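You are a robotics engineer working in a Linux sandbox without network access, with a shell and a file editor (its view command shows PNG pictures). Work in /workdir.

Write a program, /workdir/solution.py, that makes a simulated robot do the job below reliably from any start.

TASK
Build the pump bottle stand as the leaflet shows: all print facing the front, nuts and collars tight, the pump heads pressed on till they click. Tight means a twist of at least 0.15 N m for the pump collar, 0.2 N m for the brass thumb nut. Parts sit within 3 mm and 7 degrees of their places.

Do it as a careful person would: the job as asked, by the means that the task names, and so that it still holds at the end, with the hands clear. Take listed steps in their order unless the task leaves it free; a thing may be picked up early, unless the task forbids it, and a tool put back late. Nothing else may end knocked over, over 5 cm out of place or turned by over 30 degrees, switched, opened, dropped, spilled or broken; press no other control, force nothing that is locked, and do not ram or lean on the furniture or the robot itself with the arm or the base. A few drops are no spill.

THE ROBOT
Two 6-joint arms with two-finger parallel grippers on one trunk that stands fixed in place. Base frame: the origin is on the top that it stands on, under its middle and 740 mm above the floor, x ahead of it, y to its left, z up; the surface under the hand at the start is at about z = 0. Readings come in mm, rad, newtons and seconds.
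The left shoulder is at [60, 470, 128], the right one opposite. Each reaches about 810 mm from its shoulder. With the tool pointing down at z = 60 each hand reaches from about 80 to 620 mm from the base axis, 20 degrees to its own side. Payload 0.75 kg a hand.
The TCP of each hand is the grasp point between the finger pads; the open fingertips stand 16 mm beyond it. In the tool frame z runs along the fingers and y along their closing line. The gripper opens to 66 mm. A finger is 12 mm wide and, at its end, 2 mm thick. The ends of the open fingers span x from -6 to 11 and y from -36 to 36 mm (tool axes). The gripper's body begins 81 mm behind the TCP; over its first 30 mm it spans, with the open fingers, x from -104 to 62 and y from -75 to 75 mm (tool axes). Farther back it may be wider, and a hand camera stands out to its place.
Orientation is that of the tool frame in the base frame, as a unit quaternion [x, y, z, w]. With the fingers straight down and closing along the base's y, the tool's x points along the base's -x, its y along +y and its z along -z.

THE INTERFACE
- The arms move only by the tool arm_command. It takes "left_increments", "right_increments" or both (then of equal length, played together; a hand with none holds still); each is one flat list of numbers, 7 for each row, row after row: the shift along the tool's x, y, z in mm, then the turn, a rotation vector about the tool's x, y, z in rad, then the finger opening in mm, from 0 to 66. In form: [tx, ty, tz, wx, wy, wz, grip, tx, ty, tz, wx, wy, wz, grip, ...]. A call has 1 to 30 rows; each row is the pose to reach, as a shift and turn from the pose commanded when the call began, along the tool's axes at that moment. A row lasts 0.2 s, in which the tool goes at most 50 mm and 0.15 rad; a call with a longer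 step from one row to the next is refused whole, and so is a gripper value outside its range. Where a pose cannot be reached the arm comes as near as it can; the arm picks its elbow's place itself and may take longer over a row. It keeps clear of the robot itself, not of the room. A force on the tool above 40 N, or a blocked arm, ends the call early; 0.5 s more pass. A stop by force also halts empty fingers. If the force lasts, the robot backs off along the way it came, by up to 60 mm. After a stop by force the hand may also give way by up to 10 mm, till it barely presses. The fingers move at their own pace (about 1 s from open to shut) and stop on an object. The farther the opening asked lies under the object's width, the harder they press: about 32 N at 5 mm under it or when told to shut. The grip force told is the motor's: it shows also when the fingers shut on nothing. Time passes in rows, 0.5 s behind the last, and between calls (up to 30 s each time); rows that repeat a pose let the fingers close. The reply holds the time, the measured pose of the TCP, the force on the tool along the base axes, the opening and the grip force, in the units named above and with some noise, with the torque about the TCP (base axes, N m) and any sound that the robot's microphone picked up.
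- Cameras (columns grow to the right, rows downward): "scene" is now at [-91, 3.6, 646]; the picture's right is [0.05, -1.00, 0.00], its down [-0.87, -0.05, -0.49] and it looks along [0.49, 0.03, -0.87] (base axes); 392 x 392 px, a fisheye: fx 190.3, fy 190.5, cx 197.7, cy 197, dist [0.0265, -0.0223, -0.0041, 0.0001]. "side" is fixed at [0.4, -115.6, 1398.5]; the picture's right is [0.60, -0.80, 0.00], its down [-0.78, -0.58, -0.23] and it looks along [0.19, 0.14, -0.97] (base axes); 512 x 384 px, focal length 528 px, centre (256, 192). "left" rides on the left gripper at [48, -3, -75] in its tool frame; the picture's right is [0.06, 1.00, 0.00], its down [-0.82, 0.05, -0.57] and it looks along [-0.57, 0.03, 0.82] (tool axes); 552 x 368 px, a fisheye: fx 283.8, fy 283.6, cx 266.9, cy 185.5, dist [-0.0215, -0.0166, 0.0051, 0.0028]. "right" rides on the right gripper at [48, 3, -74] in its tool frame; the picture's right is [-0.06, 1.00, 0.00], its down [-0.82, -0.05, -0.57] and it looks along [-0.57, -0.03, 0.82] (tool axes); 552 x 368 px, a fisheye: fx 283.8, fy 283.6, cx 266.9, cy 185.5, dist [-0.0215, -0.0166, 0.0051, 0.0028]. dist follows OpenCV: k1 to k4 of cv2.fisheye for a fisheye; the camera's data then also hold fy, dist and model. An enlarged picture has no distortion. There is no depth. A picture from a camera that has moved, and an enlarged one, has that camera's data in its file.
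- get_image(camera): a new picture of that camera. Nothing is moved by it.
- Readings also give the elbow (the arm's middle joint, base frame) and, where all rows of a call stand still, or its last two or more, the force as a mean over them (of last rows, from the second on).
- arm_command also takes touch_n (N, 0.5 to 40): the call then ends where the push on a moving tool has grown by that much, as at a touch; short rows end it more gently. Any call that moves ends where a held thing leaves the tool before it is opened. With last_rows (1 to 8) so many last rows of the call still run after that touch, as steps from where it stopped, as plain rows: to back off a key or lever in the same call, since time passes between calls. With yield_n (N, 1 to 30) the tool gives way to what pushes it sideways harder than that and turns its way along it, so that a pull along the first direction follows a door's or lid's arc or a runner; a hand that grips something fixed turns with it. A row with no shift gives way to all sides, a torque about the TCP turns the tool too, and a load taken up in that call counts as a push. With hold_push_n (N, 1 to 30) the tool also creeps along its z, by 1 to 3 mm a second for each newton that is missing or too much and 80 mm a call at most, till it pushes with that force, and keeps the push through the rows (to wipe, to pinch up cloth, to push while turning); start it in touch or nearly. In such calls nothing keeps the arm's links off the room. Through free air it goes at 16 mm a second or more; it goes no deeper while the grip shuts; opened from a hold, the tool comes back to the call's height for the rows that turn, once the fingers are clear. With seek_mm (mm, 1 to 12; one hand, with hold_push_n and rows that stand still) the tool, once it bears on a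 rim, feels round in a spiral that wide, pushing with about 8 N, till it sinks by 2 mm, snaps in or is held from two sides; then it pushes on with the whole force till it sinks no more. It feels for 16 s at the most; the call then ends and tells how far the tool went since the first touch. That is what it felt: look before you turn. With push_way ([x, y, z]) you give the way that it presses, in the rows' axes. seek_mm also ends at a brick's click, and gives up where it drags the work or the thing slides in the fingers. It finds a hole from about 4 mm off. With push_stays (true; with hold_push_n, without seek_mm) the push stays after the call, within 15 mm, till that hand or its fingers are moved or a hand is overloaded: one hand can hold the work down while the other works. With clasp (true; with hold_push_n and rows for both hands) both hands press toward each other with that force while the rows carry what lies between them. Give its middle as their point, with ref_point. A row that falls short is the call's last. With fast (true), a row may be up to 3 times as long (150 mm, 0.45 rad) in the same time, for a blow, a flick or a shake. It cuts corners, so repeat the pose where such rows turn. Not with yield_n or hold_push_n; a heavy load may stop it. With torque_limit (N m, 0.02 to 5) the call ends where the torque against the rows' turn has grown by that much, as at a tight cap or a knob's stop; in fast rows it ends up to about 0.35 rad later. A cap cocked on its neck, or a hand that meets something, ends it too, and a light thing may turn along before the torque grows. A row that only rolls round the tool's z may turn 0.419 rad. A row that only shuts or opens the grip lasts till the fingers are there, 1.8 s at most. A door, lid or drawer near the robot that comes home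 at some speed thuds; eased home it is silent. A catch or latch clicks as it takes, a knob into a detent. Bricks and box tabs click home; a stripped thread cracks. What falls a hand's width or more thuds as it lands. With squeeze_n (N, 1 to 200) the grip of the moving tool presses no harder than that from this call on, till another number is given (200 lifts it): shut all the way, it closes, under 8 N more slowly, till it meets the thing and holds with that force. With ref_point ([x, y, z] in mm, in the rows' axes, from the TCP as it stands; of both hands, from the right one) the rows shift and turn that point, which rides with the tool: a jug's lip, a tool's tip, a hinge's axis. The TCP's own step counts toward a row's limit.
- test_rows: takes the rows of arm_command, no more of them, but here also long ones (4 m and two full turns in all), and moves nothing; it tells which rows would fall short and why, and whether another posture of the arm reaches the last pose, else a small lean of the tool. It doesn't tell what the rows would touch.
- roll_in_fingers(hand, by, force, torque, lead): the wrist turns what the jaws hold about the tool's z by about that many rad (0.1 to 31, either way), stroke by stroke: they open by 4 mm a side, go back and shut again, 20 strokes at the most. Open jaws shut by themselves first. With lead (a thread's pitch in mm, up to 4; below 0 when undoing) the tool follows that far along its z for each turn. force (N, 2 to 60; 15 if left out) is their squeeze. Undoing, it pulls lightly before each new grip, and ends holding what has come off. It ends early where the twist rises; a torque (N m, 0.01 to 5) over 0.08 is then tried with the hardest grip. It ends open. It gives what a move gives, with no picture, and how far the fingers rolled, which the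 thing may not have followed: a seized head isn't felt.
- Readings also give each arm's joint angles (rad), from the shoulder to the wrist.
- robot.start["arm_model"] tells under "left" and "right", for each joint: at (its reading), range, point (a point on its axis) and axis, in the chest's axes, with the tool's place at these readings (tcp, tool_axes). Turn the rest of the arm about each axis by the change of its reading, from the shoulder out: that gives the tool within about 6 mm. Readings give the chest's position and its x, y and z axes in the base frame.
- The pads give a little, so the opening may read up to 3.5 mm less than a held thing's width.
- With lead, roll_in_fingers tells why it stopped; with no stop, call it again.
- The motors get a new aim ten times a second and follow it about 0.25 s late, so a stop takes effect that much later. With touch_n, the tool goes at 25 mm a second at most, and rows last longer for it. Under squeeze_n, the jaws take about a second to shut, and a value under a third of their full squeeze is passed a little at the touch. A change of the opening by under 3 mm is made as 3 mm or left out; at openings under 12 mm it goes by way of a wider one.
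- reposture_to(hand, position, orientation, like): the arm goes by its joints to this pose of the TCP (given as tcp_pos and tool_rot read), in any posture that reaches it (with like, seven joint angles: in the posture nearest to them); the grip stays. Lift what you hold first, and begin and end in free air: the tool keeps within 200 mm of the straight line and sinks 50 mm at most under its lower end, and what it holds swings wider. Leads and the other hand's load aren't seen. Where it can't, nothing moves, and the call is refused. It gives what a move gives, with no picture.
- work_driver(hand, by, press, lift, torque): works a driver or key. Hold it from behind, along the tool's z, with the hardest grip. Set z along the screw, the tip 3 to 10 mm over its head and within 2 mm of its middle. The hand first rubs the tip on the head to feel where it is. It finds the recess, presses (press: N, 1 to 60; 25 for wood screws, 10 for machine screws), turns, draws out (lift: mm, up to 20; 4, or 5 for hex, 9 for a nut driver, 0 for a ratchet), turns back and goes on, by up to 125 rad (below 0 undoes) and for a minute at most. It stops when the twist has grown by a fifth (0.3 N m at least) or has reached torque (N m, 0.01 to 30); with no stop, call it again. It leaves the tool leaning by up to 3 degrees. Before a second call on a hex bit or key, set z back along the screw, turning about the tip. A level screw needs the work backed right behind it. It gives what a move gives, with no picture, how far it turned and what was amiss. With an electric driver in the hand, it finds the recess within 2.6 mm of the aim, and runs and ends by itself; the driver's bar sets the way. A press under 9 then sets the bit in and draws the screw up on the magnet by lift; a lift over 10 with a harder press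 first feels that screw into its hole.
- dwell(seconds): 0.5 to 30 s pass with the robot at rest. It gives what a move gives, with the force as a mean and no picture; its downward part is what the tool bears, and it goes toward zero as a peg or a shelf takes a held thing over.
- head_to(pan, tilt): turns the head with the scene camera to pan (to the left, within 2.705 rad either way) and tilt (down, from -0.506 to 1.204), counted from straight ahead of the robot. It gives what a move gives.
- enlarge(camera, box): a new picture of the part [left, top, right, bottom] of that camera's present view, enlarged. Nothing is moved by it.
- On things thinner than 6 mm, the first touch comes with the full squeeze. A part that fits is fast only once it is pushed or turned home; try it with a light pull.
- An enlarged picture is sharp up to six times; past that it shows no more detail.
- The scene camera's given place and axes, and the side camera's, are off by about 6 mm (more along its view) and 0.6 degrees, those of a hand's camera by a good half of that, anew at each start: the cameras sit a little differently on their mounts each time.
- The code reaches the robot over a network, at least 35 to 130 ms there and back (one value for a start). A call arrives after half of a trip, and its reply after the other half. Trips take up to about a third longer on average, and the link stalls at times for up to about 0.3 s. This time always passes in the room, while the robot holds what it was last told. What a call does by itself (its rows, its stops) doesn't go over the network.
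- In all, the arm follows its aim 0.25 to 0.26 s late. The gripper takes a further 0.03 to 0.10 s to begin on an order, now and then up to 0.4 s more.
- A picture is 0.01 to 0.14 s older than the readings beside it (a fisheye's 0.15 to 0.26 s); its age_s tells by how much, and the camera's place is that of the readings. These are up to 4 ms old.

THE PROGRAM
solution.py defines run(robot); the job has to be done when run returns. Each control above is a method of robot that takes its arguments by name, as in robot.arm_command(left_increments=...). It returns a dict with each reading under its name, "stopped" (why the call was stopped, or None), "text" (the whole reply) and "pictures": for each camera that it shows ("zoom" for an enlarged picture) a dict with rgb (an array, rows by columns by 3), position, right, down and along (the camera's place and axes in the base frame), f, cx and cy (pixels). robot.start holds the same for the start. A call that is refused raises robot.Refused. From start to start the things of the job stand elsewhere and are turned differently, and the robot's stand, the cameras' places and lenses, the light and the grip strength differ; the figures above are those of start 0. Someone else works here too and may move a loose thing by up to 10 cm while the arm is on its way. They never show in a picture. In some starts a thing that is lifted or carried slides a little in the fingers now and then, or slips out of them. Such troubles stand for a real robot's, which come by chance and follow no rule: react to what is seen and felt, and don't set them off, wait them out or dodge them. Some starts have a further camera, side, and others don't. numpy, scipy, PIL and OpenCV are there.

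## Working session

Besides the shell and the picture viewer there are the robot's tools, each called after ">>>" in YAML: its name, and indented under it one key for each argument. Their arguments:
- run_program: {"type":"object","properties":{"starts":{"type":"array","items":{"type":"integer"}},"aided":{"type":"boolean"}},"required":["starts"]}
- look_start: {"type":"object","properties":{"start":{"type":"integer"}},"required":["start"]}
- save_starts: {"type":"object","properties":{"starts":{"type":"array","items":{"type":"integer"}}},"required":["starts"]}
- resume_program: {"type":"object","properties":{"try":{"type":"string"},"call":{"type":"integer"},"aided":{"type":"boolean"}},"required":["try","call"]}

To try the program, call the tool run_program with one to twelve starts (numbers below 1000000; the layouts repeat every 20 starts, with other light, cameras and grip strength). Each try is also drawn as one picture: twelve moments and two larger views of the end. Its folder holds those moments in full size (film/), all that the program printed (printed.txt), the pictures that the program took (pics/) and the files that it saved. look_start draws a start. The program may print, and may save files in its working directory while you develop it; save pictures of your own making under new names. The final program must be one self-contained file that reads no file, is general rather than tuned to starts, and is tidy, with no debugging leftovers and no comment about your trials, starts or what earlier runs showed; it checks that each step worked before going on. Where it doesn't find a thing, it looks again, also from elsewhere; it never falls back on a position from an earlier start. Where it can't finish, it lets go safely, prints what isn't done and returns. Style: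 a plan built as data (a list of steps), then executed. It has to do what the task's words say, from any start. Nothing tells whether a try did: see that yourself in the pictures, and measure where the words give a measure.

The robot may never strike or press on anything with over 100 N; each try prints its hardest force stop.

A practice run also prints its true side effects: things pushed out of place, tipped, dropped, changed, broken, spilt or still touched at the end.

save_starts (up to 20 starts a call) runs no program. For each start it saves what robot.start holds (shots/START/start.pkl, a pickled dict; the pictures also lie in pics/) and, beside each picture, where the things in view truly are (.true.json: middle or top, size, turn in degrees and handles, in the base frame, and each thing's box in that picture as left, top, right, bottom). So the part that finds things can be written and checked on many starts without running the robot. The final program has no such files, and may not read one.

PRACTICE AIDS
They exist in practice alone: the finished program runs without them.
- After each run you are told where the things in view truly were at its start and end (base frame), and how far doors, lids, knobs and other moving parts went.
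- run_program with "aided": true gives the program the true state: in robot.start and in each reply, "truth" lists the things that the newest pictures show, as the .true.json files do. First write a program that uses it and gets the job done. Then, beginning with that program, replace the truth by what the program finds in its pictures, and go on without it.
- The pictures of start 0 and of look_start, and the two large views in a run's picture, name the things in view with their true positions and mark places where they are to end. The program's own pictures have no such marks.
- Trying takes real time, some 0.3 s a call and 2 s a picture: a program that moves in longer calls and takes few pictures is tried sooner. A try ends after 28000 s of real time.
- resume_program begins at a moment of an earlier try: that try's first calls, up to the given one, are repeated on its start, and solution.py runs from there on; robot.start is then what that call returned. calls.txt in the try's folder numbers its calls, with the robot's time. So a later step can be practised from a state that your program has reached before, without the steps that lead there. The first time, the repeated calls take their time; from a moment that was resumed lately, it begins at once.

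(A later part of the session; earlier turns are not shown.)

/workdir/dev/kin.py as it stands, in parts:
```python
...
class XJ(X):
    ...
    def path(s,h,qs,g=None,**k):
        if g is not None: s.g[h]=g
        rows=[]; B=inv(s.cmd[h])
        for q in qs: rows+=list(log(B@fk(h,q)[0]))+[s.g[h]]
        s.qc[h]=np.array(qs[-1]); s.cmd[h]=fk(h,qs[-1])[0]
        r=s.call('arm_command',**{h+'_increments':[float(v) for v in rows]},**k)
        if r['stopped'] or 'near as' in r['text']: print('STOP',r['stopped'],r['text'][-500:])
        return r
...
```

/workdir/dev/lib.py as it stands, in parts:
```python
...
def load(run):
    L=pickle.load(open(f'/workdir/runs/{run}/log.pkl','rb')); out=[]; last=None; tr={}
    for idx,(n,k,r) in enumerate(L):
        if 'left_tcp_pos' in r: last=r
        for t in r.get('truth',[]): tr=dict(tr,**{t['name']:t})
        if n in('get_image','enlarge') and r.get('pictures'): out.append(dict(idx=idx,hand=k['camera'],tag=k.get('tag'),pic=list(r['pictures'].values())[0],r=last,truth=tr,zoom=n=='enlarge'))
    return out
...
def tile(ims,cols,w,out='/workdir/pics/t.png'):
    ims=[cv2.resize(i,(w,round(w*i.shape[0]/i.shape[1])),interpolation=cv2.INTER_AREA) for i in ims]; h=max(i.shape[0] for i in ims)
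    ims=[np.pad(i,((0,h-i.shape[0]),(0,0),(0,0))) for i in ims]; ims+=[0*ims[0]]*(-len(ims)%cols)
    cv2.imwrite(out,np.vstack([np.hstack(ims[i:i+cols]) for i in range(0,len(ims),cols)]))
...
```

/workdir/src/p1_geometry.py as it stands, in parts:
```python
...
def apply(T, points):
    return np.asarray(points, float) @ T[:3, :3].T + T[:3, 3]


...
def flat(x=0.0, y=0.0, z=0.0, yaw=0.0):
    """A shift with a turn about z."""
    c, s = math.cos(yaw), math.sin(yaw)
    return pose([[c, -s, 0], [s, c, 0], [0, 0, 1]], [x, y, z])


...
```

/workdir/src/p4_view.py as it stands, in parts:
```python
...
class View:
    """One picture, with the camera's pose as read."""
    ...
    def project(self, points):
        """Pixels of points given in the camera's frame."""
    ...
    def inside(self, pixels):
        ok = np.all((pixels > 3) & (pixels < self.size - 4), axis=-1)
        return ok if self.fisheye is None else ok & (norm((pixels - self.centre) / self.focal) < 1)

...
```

>>> run_program:
  starts: [100,101,102,103,104,105,106,107,108,109]
  aided: true

```text
start 100: the program ran to its end; ended at 8 s after 11 calls; force stops 0; side effects: none; picture: runs/013_start100/film.png
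truly, at the start (base frame, mm): bottle stand middle [267.0, 8.0, 62.0], turned 158.0 degrees; shampoo bottle middle [380.0, 325.0, 65.0], turned -93.0 degrees; shampoo sign middle [201.0, 266.0, 17.0], turned -93.0 degrees; pump body middle [393.0, -185.0, 72.0], turned -89.0 degrees; conditioner bottle middle [375.0, 241.0, 65.0], turned -93.0 degrees; conditioner sign middle [209.0, 406.0, 17.0], turned -93.0 degrees; pump body middle [394.0, -255.0, 72.0], turned -89.0 degrees; body wash bottle middle [385.0, 409.0, 65.0], turned -93.0 degrees; body wash sign middle [205.0, 336.0, 17.0], turned -93.0 degrees; pump body middle [395.0, -325.0, 72.0], turned -89.0 degrees; locking bar middle [280.0, 331.0, 18.0], turned -93.0 degrees; pump collar middle [258.0, -187.0, 13.0], turned -89.0 degrees; pump head middle [317.0, -186.0, 17.0], turned -89.0 degrees; pump collar middle [259.0, -257.0, 13.0], turned -89.0 degrees; pump head middle [318.0, -256.0, 17.0], turned -89.0 degrees; pump collar middle [260.0, -327.0, 13.0], turned -89.0 degrees
truly, at the end (base frame, mm): bottle stand middle [267.0, 8.0, 62.0], turned 158.0 degrees; shampoo bottle middle [380.0, 325.0, 65.0], turned -93.0 degrees; shampoo sign middle [201.0, 266.0, 17.0], turned -93.0 degrees; pump body middle [393.0, -185.0, 72.0], turned -89.0 degrees; conditioner bottle middle [375.0, 241.0, 65.0], turned -93.0 degrees; conditioner sign middle [209.0, 406.0, 17.0], turned -93.0 degrees; pump body middle [394.0, -255.0, 72.0], turned -89.0 degrees; body wash bottle middle [385.0, 409.0, 65.0], turned -93.0 degrees; body wash sign middle [205.0, 336.0, 17.0], turned -93.0 degrees; pump body middle [395.0, -325.0, 72.0], turned -89.0 degrees; locking bar middle [280.0, 331.0, 18.0], turned -93.0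 degrees; pump collar middle [258.0, -187.0, 13.0], turned -89.0 degrees; pump head middle [317.0, -186.0, 17.0], turned -89.0 degrees; pump collar middle [259.0, -257.0, 13.0], turned -89.0 degrees; pump head middle [318.0, -256.0, 17.0], turned -89.0 degrees; pump collar middle [260.0, -327.0, 13.0], turned -89.0 degrees

start 101: the program ran to its end; ended at 7 s after 11 calls; force stops 0; side effects: none; picture: runs/013_start101/film.png
truly, at the start (base frame, mm): bottle stand middle [326.0, 76.0, 62.0], turned -119.0 degrees; shampoo bottle middle [400.0, 385.0, 65.0], turned 72.0 degrees; shampoo sign middle [217.0, 309.0, 17.0], turned -90.0 degrees; pump body middle [440.0, -150.0, 72.0], turned -90.0 degrees; conditioner bottle middle [396.0, 267.0, 65.0], turned 171.0 degrees; conditioner sign middle [218.0, 449.0, 17.0], turned -90.0 degrees; pump body middle [440.0, -220.0, 72.0], turned -90.0 degrees; body wash bottle middle [393.0, 462.0, 65.0], turned -90.0 degrees; body wash sign middle [218.0, 379.0, 17.0], turned -90.0 degrees; pump body middle [440.0, -290.0, 72.0], turned -90.0 degrees; locking bar middle [293.0, 379.0, 18.0], turned -90.0 degrees; pump collar middle [305.0, -150.0, 13.0], turned -90.0 degrees; pump head middle [364.0, -150.0, 17.0], turned -90.0 degrees; pump collar middle [305.0, -220.0, 13.0], turned -90.0 degrees; pump head middle [364.0, -220.0, 17.0], turned -90.0 degrees; pump collar middle [305.0, -290.0, 13.0], turned -90.0 degrees
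truly, at the end (base frame, mm): bottle stand middle [326.0, 76.0, 62.0], turned -119.0 degrees; shampoo bottle middle [400.0, 385.0, 65.0], turned 72.0 degrees; shampoo sign middle [217.0, 309.0, 17.0], turned -90.0 degrees; pump body middle [440.0, -150.0, 72.0], turned -90.0 degrees; conditioner bottle middle [396.0, 267.0, 65.0], turned 171.0 degrees; conditioner sign middle [218.0, 449.0, 17.0], turned -90.0 degrees; pump body middle [440.0, -220.0, 72.0], turned -90.0 degrees; body wash bottle middle [393.0, 462.0, 65.0], turned -90.0 degrees; body wash sign middle [218.0, 379.0, 17.0], turned -90.0 degrees; pump body middle [440.0, -290.0, 72.0], turned -90.0 degrees; locking bar middle [293.0, 379.0, 18.0], turned -90.0 degrees; pump collar middle [305.0, -150.0, 13.0], turned -90.0 degrees; pump head middle [364.0, -150.0, 17.0], turned -90.0 degrees; pump collar middle [305.0, -220.0, 13.0], turned -90.0 degrees; pump head middle [364.0, -220.0, 17.0], turned -90.0 degrees; pump collar middle [305.0, -290.0, 13.0], turned -90.0 degrees

start 102: the program ran to its end; ended at 7 s after 11 calls; force stops 0; side effects: none; picture: runs/013_start102/film.png
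truly, at the start (base frame, mm): bottle stand middle [307.0, -96.0, 62.0], turned -93.0 degrees; shampoo bottle middle [396.0, 245.0, 65.0], turned -83.0 degrees; shampoo sign middle [232.0, 153.0, 17.0], turned -83.0 degrees; pump body middle [440.0, -300.0, 72.0], turned -90.0 degrees; conditioner bottle middle [389.0, 177.0, 65.0], turned -83.0 degrees; conditioner sign middle [214.0, 292.0, 17.0], turned -83.0 degrees; pump body middle [440.0, -370.0, 72.0], turned -90.0 degrees; body wash bottle middle [386.0, 328.0, 65.0], turned -83.0 degrees; body wash sign middle [223.0, 223.0, 17.0], turned -83.0 degrees; pump body middle [440.0, -440.0, 72.0], turned -90.0 degrees; locking bar middle [297.0, 232.0, 18.0], turned -83.0 degrees; pump collar middle [305.0, -300.0, 13.0], turned -90.0 degrees; pump head middle [364.0, -300.0, 17.0], turned -90.0 degrees; pump collar middle [305.0, -370.0, 13.0], turned -90.0 degrees; pump head middle [364.0, -370.0, 17.0], turned -90.0 degrees; pump collar middle [305.0, -440.0, 13.0], turned -90.0 degrees
truly, at the end (base frame, mm): bottle stand middle [307.0, -96.0, 62.0], turned -93.0 degrees; shampoo bottle middle [396.0, 245.0, 65.0], turned -83.0 degrees; shampoo sign middle [232.0, 153.0, 17.0], turned -83.0 degrees; pump body middle [440.0, -300.0, 72.0], turned -90.0 degrees; conditioner bottle middle [389.0, 177.0, 65.0], turned -83.0 degrees; conditioner sign middle [214.0, 292.0, 17.0], turned -83.0 degrees; pump body middle [440.0, -370.0, 72.0], turned -90.0 degrees; body wash bottle middle [386.0, 328.0, 65.0], turned -83.0 degrees; body wash sign middle [223.0, 223.0, 17.0], turned -83.0 degrees; pump body middle [440.0, -440.0, 72.0], turned -90.0 degrees; locking bar middle [297.0, 232.0, 18.0], turned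 -83.0 degrees; pump collar middle [305.0, -300.0, 13.0], turned -90.0 degrees; pump head middle [364.0, -300.0, 17.0], turned -90.0 degrees; pump collar middle [305.0, -370.0, 13.0], turned -90.0 degrees; pump head middle [364.0, -370.0, 17.0], turned -90.0 degrees; pump collar middle [305.0, -440.0, 13.0], turned -90.0 degrees

start 103: the program ran to its end; ended at 7 s after 11 calls; force stops 0; side effects: none; picture: runs/013_start103/film.png
truly, at the start (base frame, mm): bottle stand middle [258.0, 15.0, 62.0], turned -86.0 degrees; shampoo bottle middle [383.0, 330.0, 65.0], turned -91.0 degrees; shampoo sign middle [207.0, 263.0, 17.0], turned -91.0 degrees; pump body middle [390.0, -200.0, 72.0], turned -90.0 degrees; conditioner bottle middle [382.0, 246.0, 65.0], turned -91.0 degrees; conditioner sign middle [209.0, 403.0, 17.0], turned -91.0 degrees; pump body middle [390.0, -270.0, 72.0], turned -90.0 degrees; body wash bottle middle [385.0, 414.0, 65.0], turned -91.0 degrees; body wash sign middle [208.0, 333.0, 17.0], turned -91.0 degrees; pump body middle [390.0, -340.0, 72.0], turned -90.0 degrees; locking bar middle [283.0, 332.0, 18.0], turned -91.0 degrees; pump collar middle [255.0, -200.0, 13.0], turned -90.0 degrees; pump head middle [314.0, -200.0, 17.0], turned -90.0 degrees; pump collar middle [255.0, -270.0, 13.0], turned -90.0 degrees; pump head middle [314.0, -270.0, 17.0], turned -90.0 degrees; pump collar middle [255.0, -340.0, 13.0], turned -90.0 degrees
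truly, at the end (base frame, mm): bottle stand middle [258.0, 15.0, 62.0], turned -86.0 degrees; shampoo bottle middle [383.0, 330.0, 65.0], turned -91.0 degrees; shampoo sign middle [207.0, 263.0, 17.0], turned -91.0 degrees; pump body middle [390.0, -200.0, 72.0], turned -90.0 degrees; conditioner bottle middle [382.0, 246.0, 65.0], turned -91.0 degrees; conditioner sign middle [209.0, 403.0, 17.0], turned -91.0 degrees; pump body middle [390.0, -270.0, 72.0], turned -90.0 degrees; body wash bottle middle [385.0, 414.0, 65.0], turned -91.0 degrees; body wash sign middle [208.0, 333.0, 17.0], turned -91.0 degrees; pump body middle [390.0, -340.0, 72.0], turned -90.0 degrees; locking bar middle [283.0, 332.0, 18.0], turned -91.0 degrees; pump collar middle [255.0, -200.0, 13.0], turned -90.0 degrees; pump head middle [314.0, -200.0, 17.0], turned -90.0 degrees; pump collar middle [255.0, -270.0, 13.0], turned -90.0 degrees; pump head middle [314.0, -270.0, 17.0], turned -90.0 degrees; pump collar middle [255.0, -340.0, 13.0], turned -90.0 degrees

start 104: the program ran to its end; ended at 6 s after 11 calls; force stops 0; side effects: none; picture: runs/013_start104/film.png
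truly, at the start (base frame, mm): bottle stand middle [288.0, 32.0, 62.0], turned -91.0 degrees; shampoo bottle middle [425.0, 325.0, 65.0], turned -90.0 degrees; shampoo sign middle [250.0, 255.0, 17.0], turned -90.0 degrees; pump body middle [440.0, -200.0, 72.0], turned -90.0 degrees; conditioner bottle middle [426.0, 261.0, 65.0], turned 22.0 degrees; conditioner sign middle [250.0, 395.0, 17.0], turned -90.0 degrees; pump body middle [440.0, -270.0, 72.0], turned -90.0 degrees; body wash bottle middle [425.0, 409.0, 65.0], turned -90.0 degrees; body wash sign middle [250.0, 325.0, 17.0], turned -90.0 degrees; pump body middle [440.0, -340.0, 72.0], turned -90.0 degrees; locking bar middle [325.0, 325.0, 18.0], turned -90.0 degrees; pump collar middle [305.0, -200.0, 13.0], turned -90.0 degrees; pump head middle [364.0, -200.0, 17.0], turned -90.0 degrees; pump collar middle [305.0, -270.0, 13.0], turned -90.0 degrees; pump head middle [364.0, -270.0, 17.0], turned -90.0 degrees; pump collar middle [305.0, -340.0, 13.0], turned -90.0 degrees
truly, at the end (base frame, mm): bottle stand middle [288.0, 32.0, 62.0], turned -91.0 degrees; shampoo bottle middle [425.0, 325.0, 65.0], turned -90.0 degrees; shampoo sign middle [250.0, 255.0, 17.0], turned -90.0 degrees; pump body middle [440.0, -200.0, 72.0], turned -90.0 degrees; conditioner bottle middle [426.0, 261.0, 65.0], turned 22.0 degrees; conditioner sign middle [250.0, 395.0, 17.0], turned -90.0 degrees; pump body middle [440.0, -270.0, 72.0], turned -90.0 degrees; body wash bottle middle [425.0, 409.0, 65.0], turned -90.0 degrees; body wash sign middle [250.0, 325.0, 17.0], turned -90.0 degrees; pump body middle [440.0, -340.0, 72.0], turned -90.0 degrees; locking bar middle [325.0, 325.0, 18.0], turned -90.0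 degrees; pump collar middle [305.0, -200.0, 13.0], turned -90.0 degrees; pump head middle [364.0, -200.0, 17.0], turned -90.0 degrees; pump collar middle [305.0, -270.0, 13.0], turned -90.0 degrees; pump head middle [364.0, -270.0, 17.0], turned -90.0 degrees; pump collar middle [305.0, -340.0, 13.0], turned -90.0 degrees

start 105: the program ran to its end; ended at 7 s after 11 calls; force stops 0; side effects: none; picture: runs/013_start105/film.png
truly, at the start (base frame, mm): bottle stand middle [297.0, 18.0, 62.0], turned -61.0 degrees; shampoo bottle middle [408.0, 341.0, 65.0], turned -71.0 degrees; shampoo sign middle [223.0, 253.0, 17.0], turned -88.0 degrees; pump body middle [440.0, -200.0, 72.0], turned -90.0 degrees; conditioner bottle middle [398.0, 245.0, 65.0], turned -88.0 degrees; conditioner sign middle [218.0, 393.0, 17.0], turned -88.0 degrees; pump body middle [440.0, -270.0, 72.0], turned -90.0 degrees; body wash bottle middle [393.0, 413.0, 65.0], turned -88.0 degrees; body wash sign middle [220.0, 323.0, 17.0], turned -88.0 degrees; pump body middle [440.0, -340.0, 72.0], turned -90.0 degrees; locking bar middle [295.0, 326.0, 18.0], turned -88.0 degrees; pump collar middle [305.0, -200.0, 13.0], turned -90.0 degrees; pump head middle [364.0, -200.0, 17.0], turned -90.0 degrees; pump collar middle [305.0, -270.0, 13.0], turned -90.0 degrees; pump head middle [364.0, -270.0, 17.0], turned -90.0 degrees; pump collar middle [305.0, -340.0, 13.0], turned -90.0 degrees
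truly, at the end (base frame, mm): bottle stand middle [297.0, 18.0, 62.0], turned -61.0 degrees; shampoo bottle middle [408.0, 341.0, 65.0], turned -71.0 degrees; shampoo sign middle [223.0, 253.0, 17.0], turned -88.0 degrees; pump body middle [440.0, -200.0, 72.0], turned -90.0 degrees; conditioner bottle middle [398.0, 245.0, 65.0], turned -88.0 degrees; conditioner sign middle [218.0, 393.0, 17.0], turned -88.0 degrees; pump body middle [440.0, -270.0, 72.0], turned -90.0 degrees; body wash bottle middle [393.0, 413.0, 65.0], turned -88.0 degrees; body wash sign middle [220.0, 323.0, 17.0], turned -88.0 degrees; pump body middle [440.0, -340.0, 72.0], turned -90.0 degrees; locking bar middle [295.0, 326.0, 18.0], turned -88.0 degrees; pump collar middle [305.0, -200.0, 13.0], turned -90.0 degrees; pump head middle [364.0, -200.0, 17.0], turned -90.0 degrees; pump collar middle [305.0, -270.0, 13.0], turned -90.0 degrees; pump head middle [364.0, -270.0, 17.0], turned -90.0 degrees; pump collar middle [305.0, -340.0, 13.0], turned -90.0 degrees

start 106: the program ran to its end; ended at 8 s after 11 calls; force stops 0; side effects: none; picture: runs/013_start106/film.png
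truly, at the start (base frame, mm): bottle stand middle [341.0, 9.0, 62.0], turned -99.0 degrees; shampoo bottle middle [413.0, 327.0, 65.0], turned -91.0 degrees; shampoo sign middle [237.0, 260.0, 17.0], turned -91.0 degrees; pump body middle [440.0, -200.0, 72.0], turned -90.0 degrees; conditioner bottle middle [412.0, 243.0, 65.0], turned -91.0 degrees; conditioner sign middle [239.0, 399.0, 17.0], turned -91.0 degrees; pump body middle [440.0, -270.0, 72.0], turned -90.0 degrees; body wash bottle middle [415.0, 411.0, 65.0], turned -91.0 degrees; body wash sign middle [238.0, 329.0, 17.0], turned -91.0 degrees; pump body middle [440.0, -340.0, 72.0], turned -90.0 degrees; locking bar middle [313.0, 328.0, 18.0], turned -91.0 degrees; pump collar middle [305.0, -200.0, 13.0], turned -90.0 degrees; pump head middle [364.0, -200.0, 17.0], turned -90.0 degrees; pump collar middle [305.0, -270.0, 13.0], turned -90.0 degrees; pump head middle [364.0, -270.0, 17.0], turned -90.0 degrees; pump collar middle [305.0, -340.0, 13.0], turned -90.0 degrees
truly, at the end (base frame, mm): bottle stand middle [341.0, 9.0, 62.0], turned -99.0 degrees; shampoo bottle middle [413.0, 327.0, 65.0], turned -91.0 degrees; shampoo sign middle [237.0, 260.0, 17.0], turned -91.0 degrees; pump body middle [440.0, -200.0, 72.0], turned -90.0 degrees; conditioner bottle middle [412.0, 243.0, 65.0], turned -91.0 degrees; conditioner sign middle [239.0, 399.0, 17.0], turned -91.0 degrees; pump body middle [440.0, -270.0, 72.0], turned -90.0 degrees; body wash bottle middle [415.0, 411.0, 65.0], turned -91.0 degrees; body wash sign middle [238.0, 329.0, 17.0], turned -91.0 degrees; pump body middle [440.0, -340.0, 72.0], turned -90.0 degrees; locking bar middle [313.0, 328.0, 18.0], turned -91.0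 degrees; pump collar middle [305.0, -200.0, 13.0], turned -90.0 degrees; pump head middle [364.0, -200.0, 17.0], turned -90.0 degrees; pump collar middle [305.0, -270.0, 13.0], turned -90.0 degrees; pump head middle [364.0, -270.0, 17.0], turned -90.0 degrees; pump collar middle [305.0, -340.0, 13.0], turned -90.0 degrees

start 107: the program ran to its end; ended at 7 s after 11 calls; force stops 0; side effects: none; picture: runs/013_start107/film.png
truly, at the start (base frame, mm): bottle stand middle [334.0, 21.0, 62.0], turned -79.0 degrees; shampoo bottle middle [408.0, 325.0, 65.0], turned -93.0 degrees; shampoo sign middle [229.0, 265.0, 17.0], turned -93.0 degrees; pump body middle [440.0, -200.0, 72.0], turned -90.0 degrees; conditioner bottle middle [403.0, 241.0, 65.0], turned -93.0 degrees; conditioner sign middle [237.0, 405.0, 17.0], turned -93.0 degrees; pump body middle [440.0, -270.0, 72.0], turned -90.0 degrees; body wash bottle middle [413.0, 409.0, 65.0], turned -93.0 degrees; body wash sign middle [233.0, 335.0, 17.0], turned -93.0 degrees; pump body middle [440.0, -340.0, 72.0], turned -90.0 degrees; locking bar middle [308.0, 331.0, 18.0], turned -93.0 degrees; pump collar middle [305.0, -200.0, 13.0], turned -90.0 degrees; pump head middle [364.0, -200.0, 17.0], turned -90.0 degrees; pump collar middle [305.0, -270.0, 13.0], turned -90.0 degrees; pump head middle [364.0, -270.0, 17.0], turned -90.0 degrees; pump collar middle [305.0, -340.0, 13.0], turned -90.0 degrees
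truly, at the end (base frame, mm): bottle stand middle [334.0, 21.0, 62.0], turned -79.0 degrees; shampoo bottle middle [408.0, 325.0, 65.0], turned -93.0 degrees; shampoo sign middle [229.0, 265.0, 17.0], turned -93.0 degrees; pump body middle [440.0, -200.0, 72.0], turned -90.0 degrees; conditioner bottle middle [403.0, 241.0, 65.0], turned -93.0 degrees; conditioner sign middle [237.0, 405.0, 17.0], turned -93.0 degrees; pump body middle [440.0, -270.0, 72.0], turned -90.0 degrees; body wash bottle middle [413.0, 409.0, 65.0], turned -93.0 degrees; body wash sign middle [233.0, 335.0, 17.0], turned -93.0 degrees; pump body middle [440.0, -340.0, 72.0], turned -90.0 degrees; locking bar middle [308.0, 331.0, 18.0], turned -93.0 degrees; pump collar middle [305.0, -200.0, 13.0], turned -90.0 degrees; pump head middle [364.0, -200.0, 17.0], turned -90.0 degrees; pump collar middle [305.0, -270.0, 13.0], turned -90.0 degrees; pump head middle [364.0, -270.0, 17.0], turned -90.0 degrees; pump collar middle [305.0, -340.0, 13.0], turned -90.0 degrees

start 108: the program ran to its end; ended at 7 s after 11 calls; force stops 0; side effects: none; picture: runs/013_start108/film.png
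truly, at the start (base frame, mm): bottle stand middle [331.0, 15.0, 62.0], turned -143.0 degrees; shampoo bottle middle [388.0, 331.0, 65.0], turned 111.0 degrees; shampoo sign middle [231.0, 257.0, 17.0], turned -89.0 degrees; pump body middle [440.0, -200.0, 72.0], turned -90.0 degrees; conditioner bottle middle [417.0, 225.0, 65.0], turned -33.0 degrees; conditioner sign middle [230.0, 397.0, 17.0], turned -89.0 degrees; pump body middle [440.0, -270.0, 72.0], turned -90.0 degrees; body wash bottle middle [405.0, 413.0, 65.0], turned -89.0 degrees; body wash sign middle [231.0, 327.0, 17.0], turned -89.0 degrees; pump body middle [440.0, -340.0, 72.0], turned -90.0 degrees; locking bar middle [306.0, 328.0, 18.0], turned -89.0 degrees; pump collar middle [305.0, -200.0, 13.0], turned -90.0 degrees; pump head middle [364.0, -200.0, 17.0], turned -90.0 degrees; pump collar middle [305.0, -270.0, 13.0], turned -90.0 degrees; pump head middle [364.0, -270.0, 17.0], turned -90.0 degrees; pump collar middle [305.0, -340.0, 13.0], turned -90.0 degrees
truly, at the end (base frame, mm): bottle stand middle [331.0, 15.0, 62.0], turned -143.0 degrees; shampoo bottle middle [388.0, 331.0, 65.0], turned 111.0 degrees; shampoo sign middle [231.0, 257.0, 17.0], turned -89.0 degrees; pump body middle [440.0, -200.0, 72.0], turned -90.0 degrees; conditioner bottle middle [417.0, 225.0, 65.0], turned -33.0 degrees; conditioner sign middle [230.0, 397.0, 17.0], turned -89.0 degrees; pump body middle [440.0, -270.0, 72.0], turned -90.0 degrees; body wash bottle middle [405.0, 413.0, 65.0], turned -89.0 degrees; body wash sign middle [231.0, 327.0, 17.0], turned -89.0 degrees; pump body middle [440.0, -340.0, 72.0], turned -90.0 degrees; locking bar middle [306.0, 328.0, 18.0], turned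 -89.0 degrees; pump collar middle [305.0, -200.0, 13.0], turned -90.0 degrees; pump head middle [364.0, -200.0, 17.0], turned -90.0 degrees; pump collar middle [305.0, -270.0, 13.0], turned -90.0 degrees; pump head middle [364.0, -270.0, 17.0], turned -90.0 degrees; pump collar middle [305.0, -340.0, 13.0], turned -90.0 degrees

start 109: the program ran to its end; ended at 7 s after 11 calls; force stops 0; side effects: none; picture: runs/013_start109/film.png
truly, at the start (base frame, mm): bottle stand middle [341.0, 4.0, 62.0], turned 28.0 degrees; shampoo bottle middle [417.0, 315.0, 65.0], turned -92.0 degrees; shampoo sign middle [240.0, 251.0, 17.0], turned -92.0 degrees; pump body middle [440.0, -200.0, 72.0], turned -90.0 degrees; conditioner bottle middle [403.0, 228.0, 65.0], turned 83.0 degrees; conditioner sign middle [244.0, 391.0, 17.0], turned -92.0 degrees; pump body middle [440.0, -270.0, 72.0], turned -90.0 degrees; body wash bottle middle [419.0, 399.0, 65.0], turned -92.0 degrees; body wash sign middle [242.0, 321.0, 17.0], turned -92.0 degrees; pump body middle [440.0, -340.0, 72.0], turned -90.0 degrees; locking bar middle [317.0, 318.0, 18.0], turned -92.0 degrees; pump collar middle [305.0, -200.0, 13.0], turned -90.0 degrees; pump head middle [364.0, -200.0, 17.0], turned -90.0 degrees; pump collar middle [305.0, -270.0, 13.0], turned -90.0 degrees; pump head middle [364.0, -270.0, 17.0], turned -90.0 degrees; pump collar middle [305.0, -340.0, 13.0], turned -90.0 degrees
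truly, at the end (base frame, mm): bottle stand middle [341.0, 4.0, 62.0], turned 28.0 degrees; shampoo bottle middle [417.0, 315.0, 65.0], turned -92.0 degrees; shampoo sign middle [240.0, 251.0, 17.0], turned -92.0 degrees; pump body middle [440.0, -200.0, 72.0], turned -90.0 degrees; conditioner bottle middle [403.0, 228.0, 65.0], turned 83.0 degrees; conditioner sign middle [244.0, 391.0, 17.0], turned -92.0 degrees; pump body middle [440.0, -270.0, 72.0], turned -90.0 degrees; body wash bottle middle [419.0, 399.0, 65.0], turned -92.0 degrees; body wash sign middle [242.0, 321.0, 17.0], turned -92.0 degrees; pump body middle [440.0, -340.0, 72.0], turned -90.0 degrees; locking bar middle [317.0, 318.0, 18.0], turned -92.0 degrees; pump collar middle [305.0, -200.0, 13.0], turned -90.0 degrees; pump head middle [364.0, -200.0, 17.0], turned -90.0 degrees; pump collar middle [305.0, -270.0, 13.0], turned -90.0 degrees; pump head middle [364.0, -270.0, 17.0], turned -90.0 degrees; pump collar middle [305.0, -340.0, 13.0], turned -90.0 degrees
```

```bash
cd /workdir; cat > dev/t1.py <<'E'
import sys; sys.path.insert(0,'/workdir/dev')
from lib import *
ims=[]
for s in range(100,110):
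    L=[x for x in load(f'013_start{s}') if x['hand']=='scene']
    ims.append(cv2.cvtColor(L[-1]['pic']['rgb'],cv2.COLOR_RGB2BGR))
tile(ims,5,260)
# rectified top views at z=8
ims=[]
for s in (101,102,103,108):
    L=[x for x in load(f'013_start{s}') if x['hand']=='scene']
    xs=np.arange(520,60,-1.); ys=np.arange(560,-560,-1.); G=np.stack([*np.meshgrid(xs,ys,indexing='ij'),np.full((len(xs),len(ys)),10.)],-1)
    out=np.zeros((len(xs),len(ys),3),np.uint8)
    for x in [L[0],L[2],L[3],L[1]]:
        v=View(x['pic']); uv=v.project(apply(inv(v.T),G)).astype(np.float32); ok=v.inside(uv)
        out[ok]=cv2.remap(v.rgb,uv,None,cv2.INTER_LINEAR)[ok]
    out=out[:,:,::-1].copy()
    T=flat(245,8,0,160*DEG); P=apply(T,[[130,48,0],[-130,48,0],[-130,-48,0],[130,-48,0]])
    cv2.polylines(out,[np.c_[560-P[:,1],520-P[:,0]].astype(np.int32)],True,(0,0,255),1)
    ims.append(out)
tile(ims,2,700,'/workdir/pics/t2.png')
E
python3 dev/t1.py
```

```text
(no output)
```

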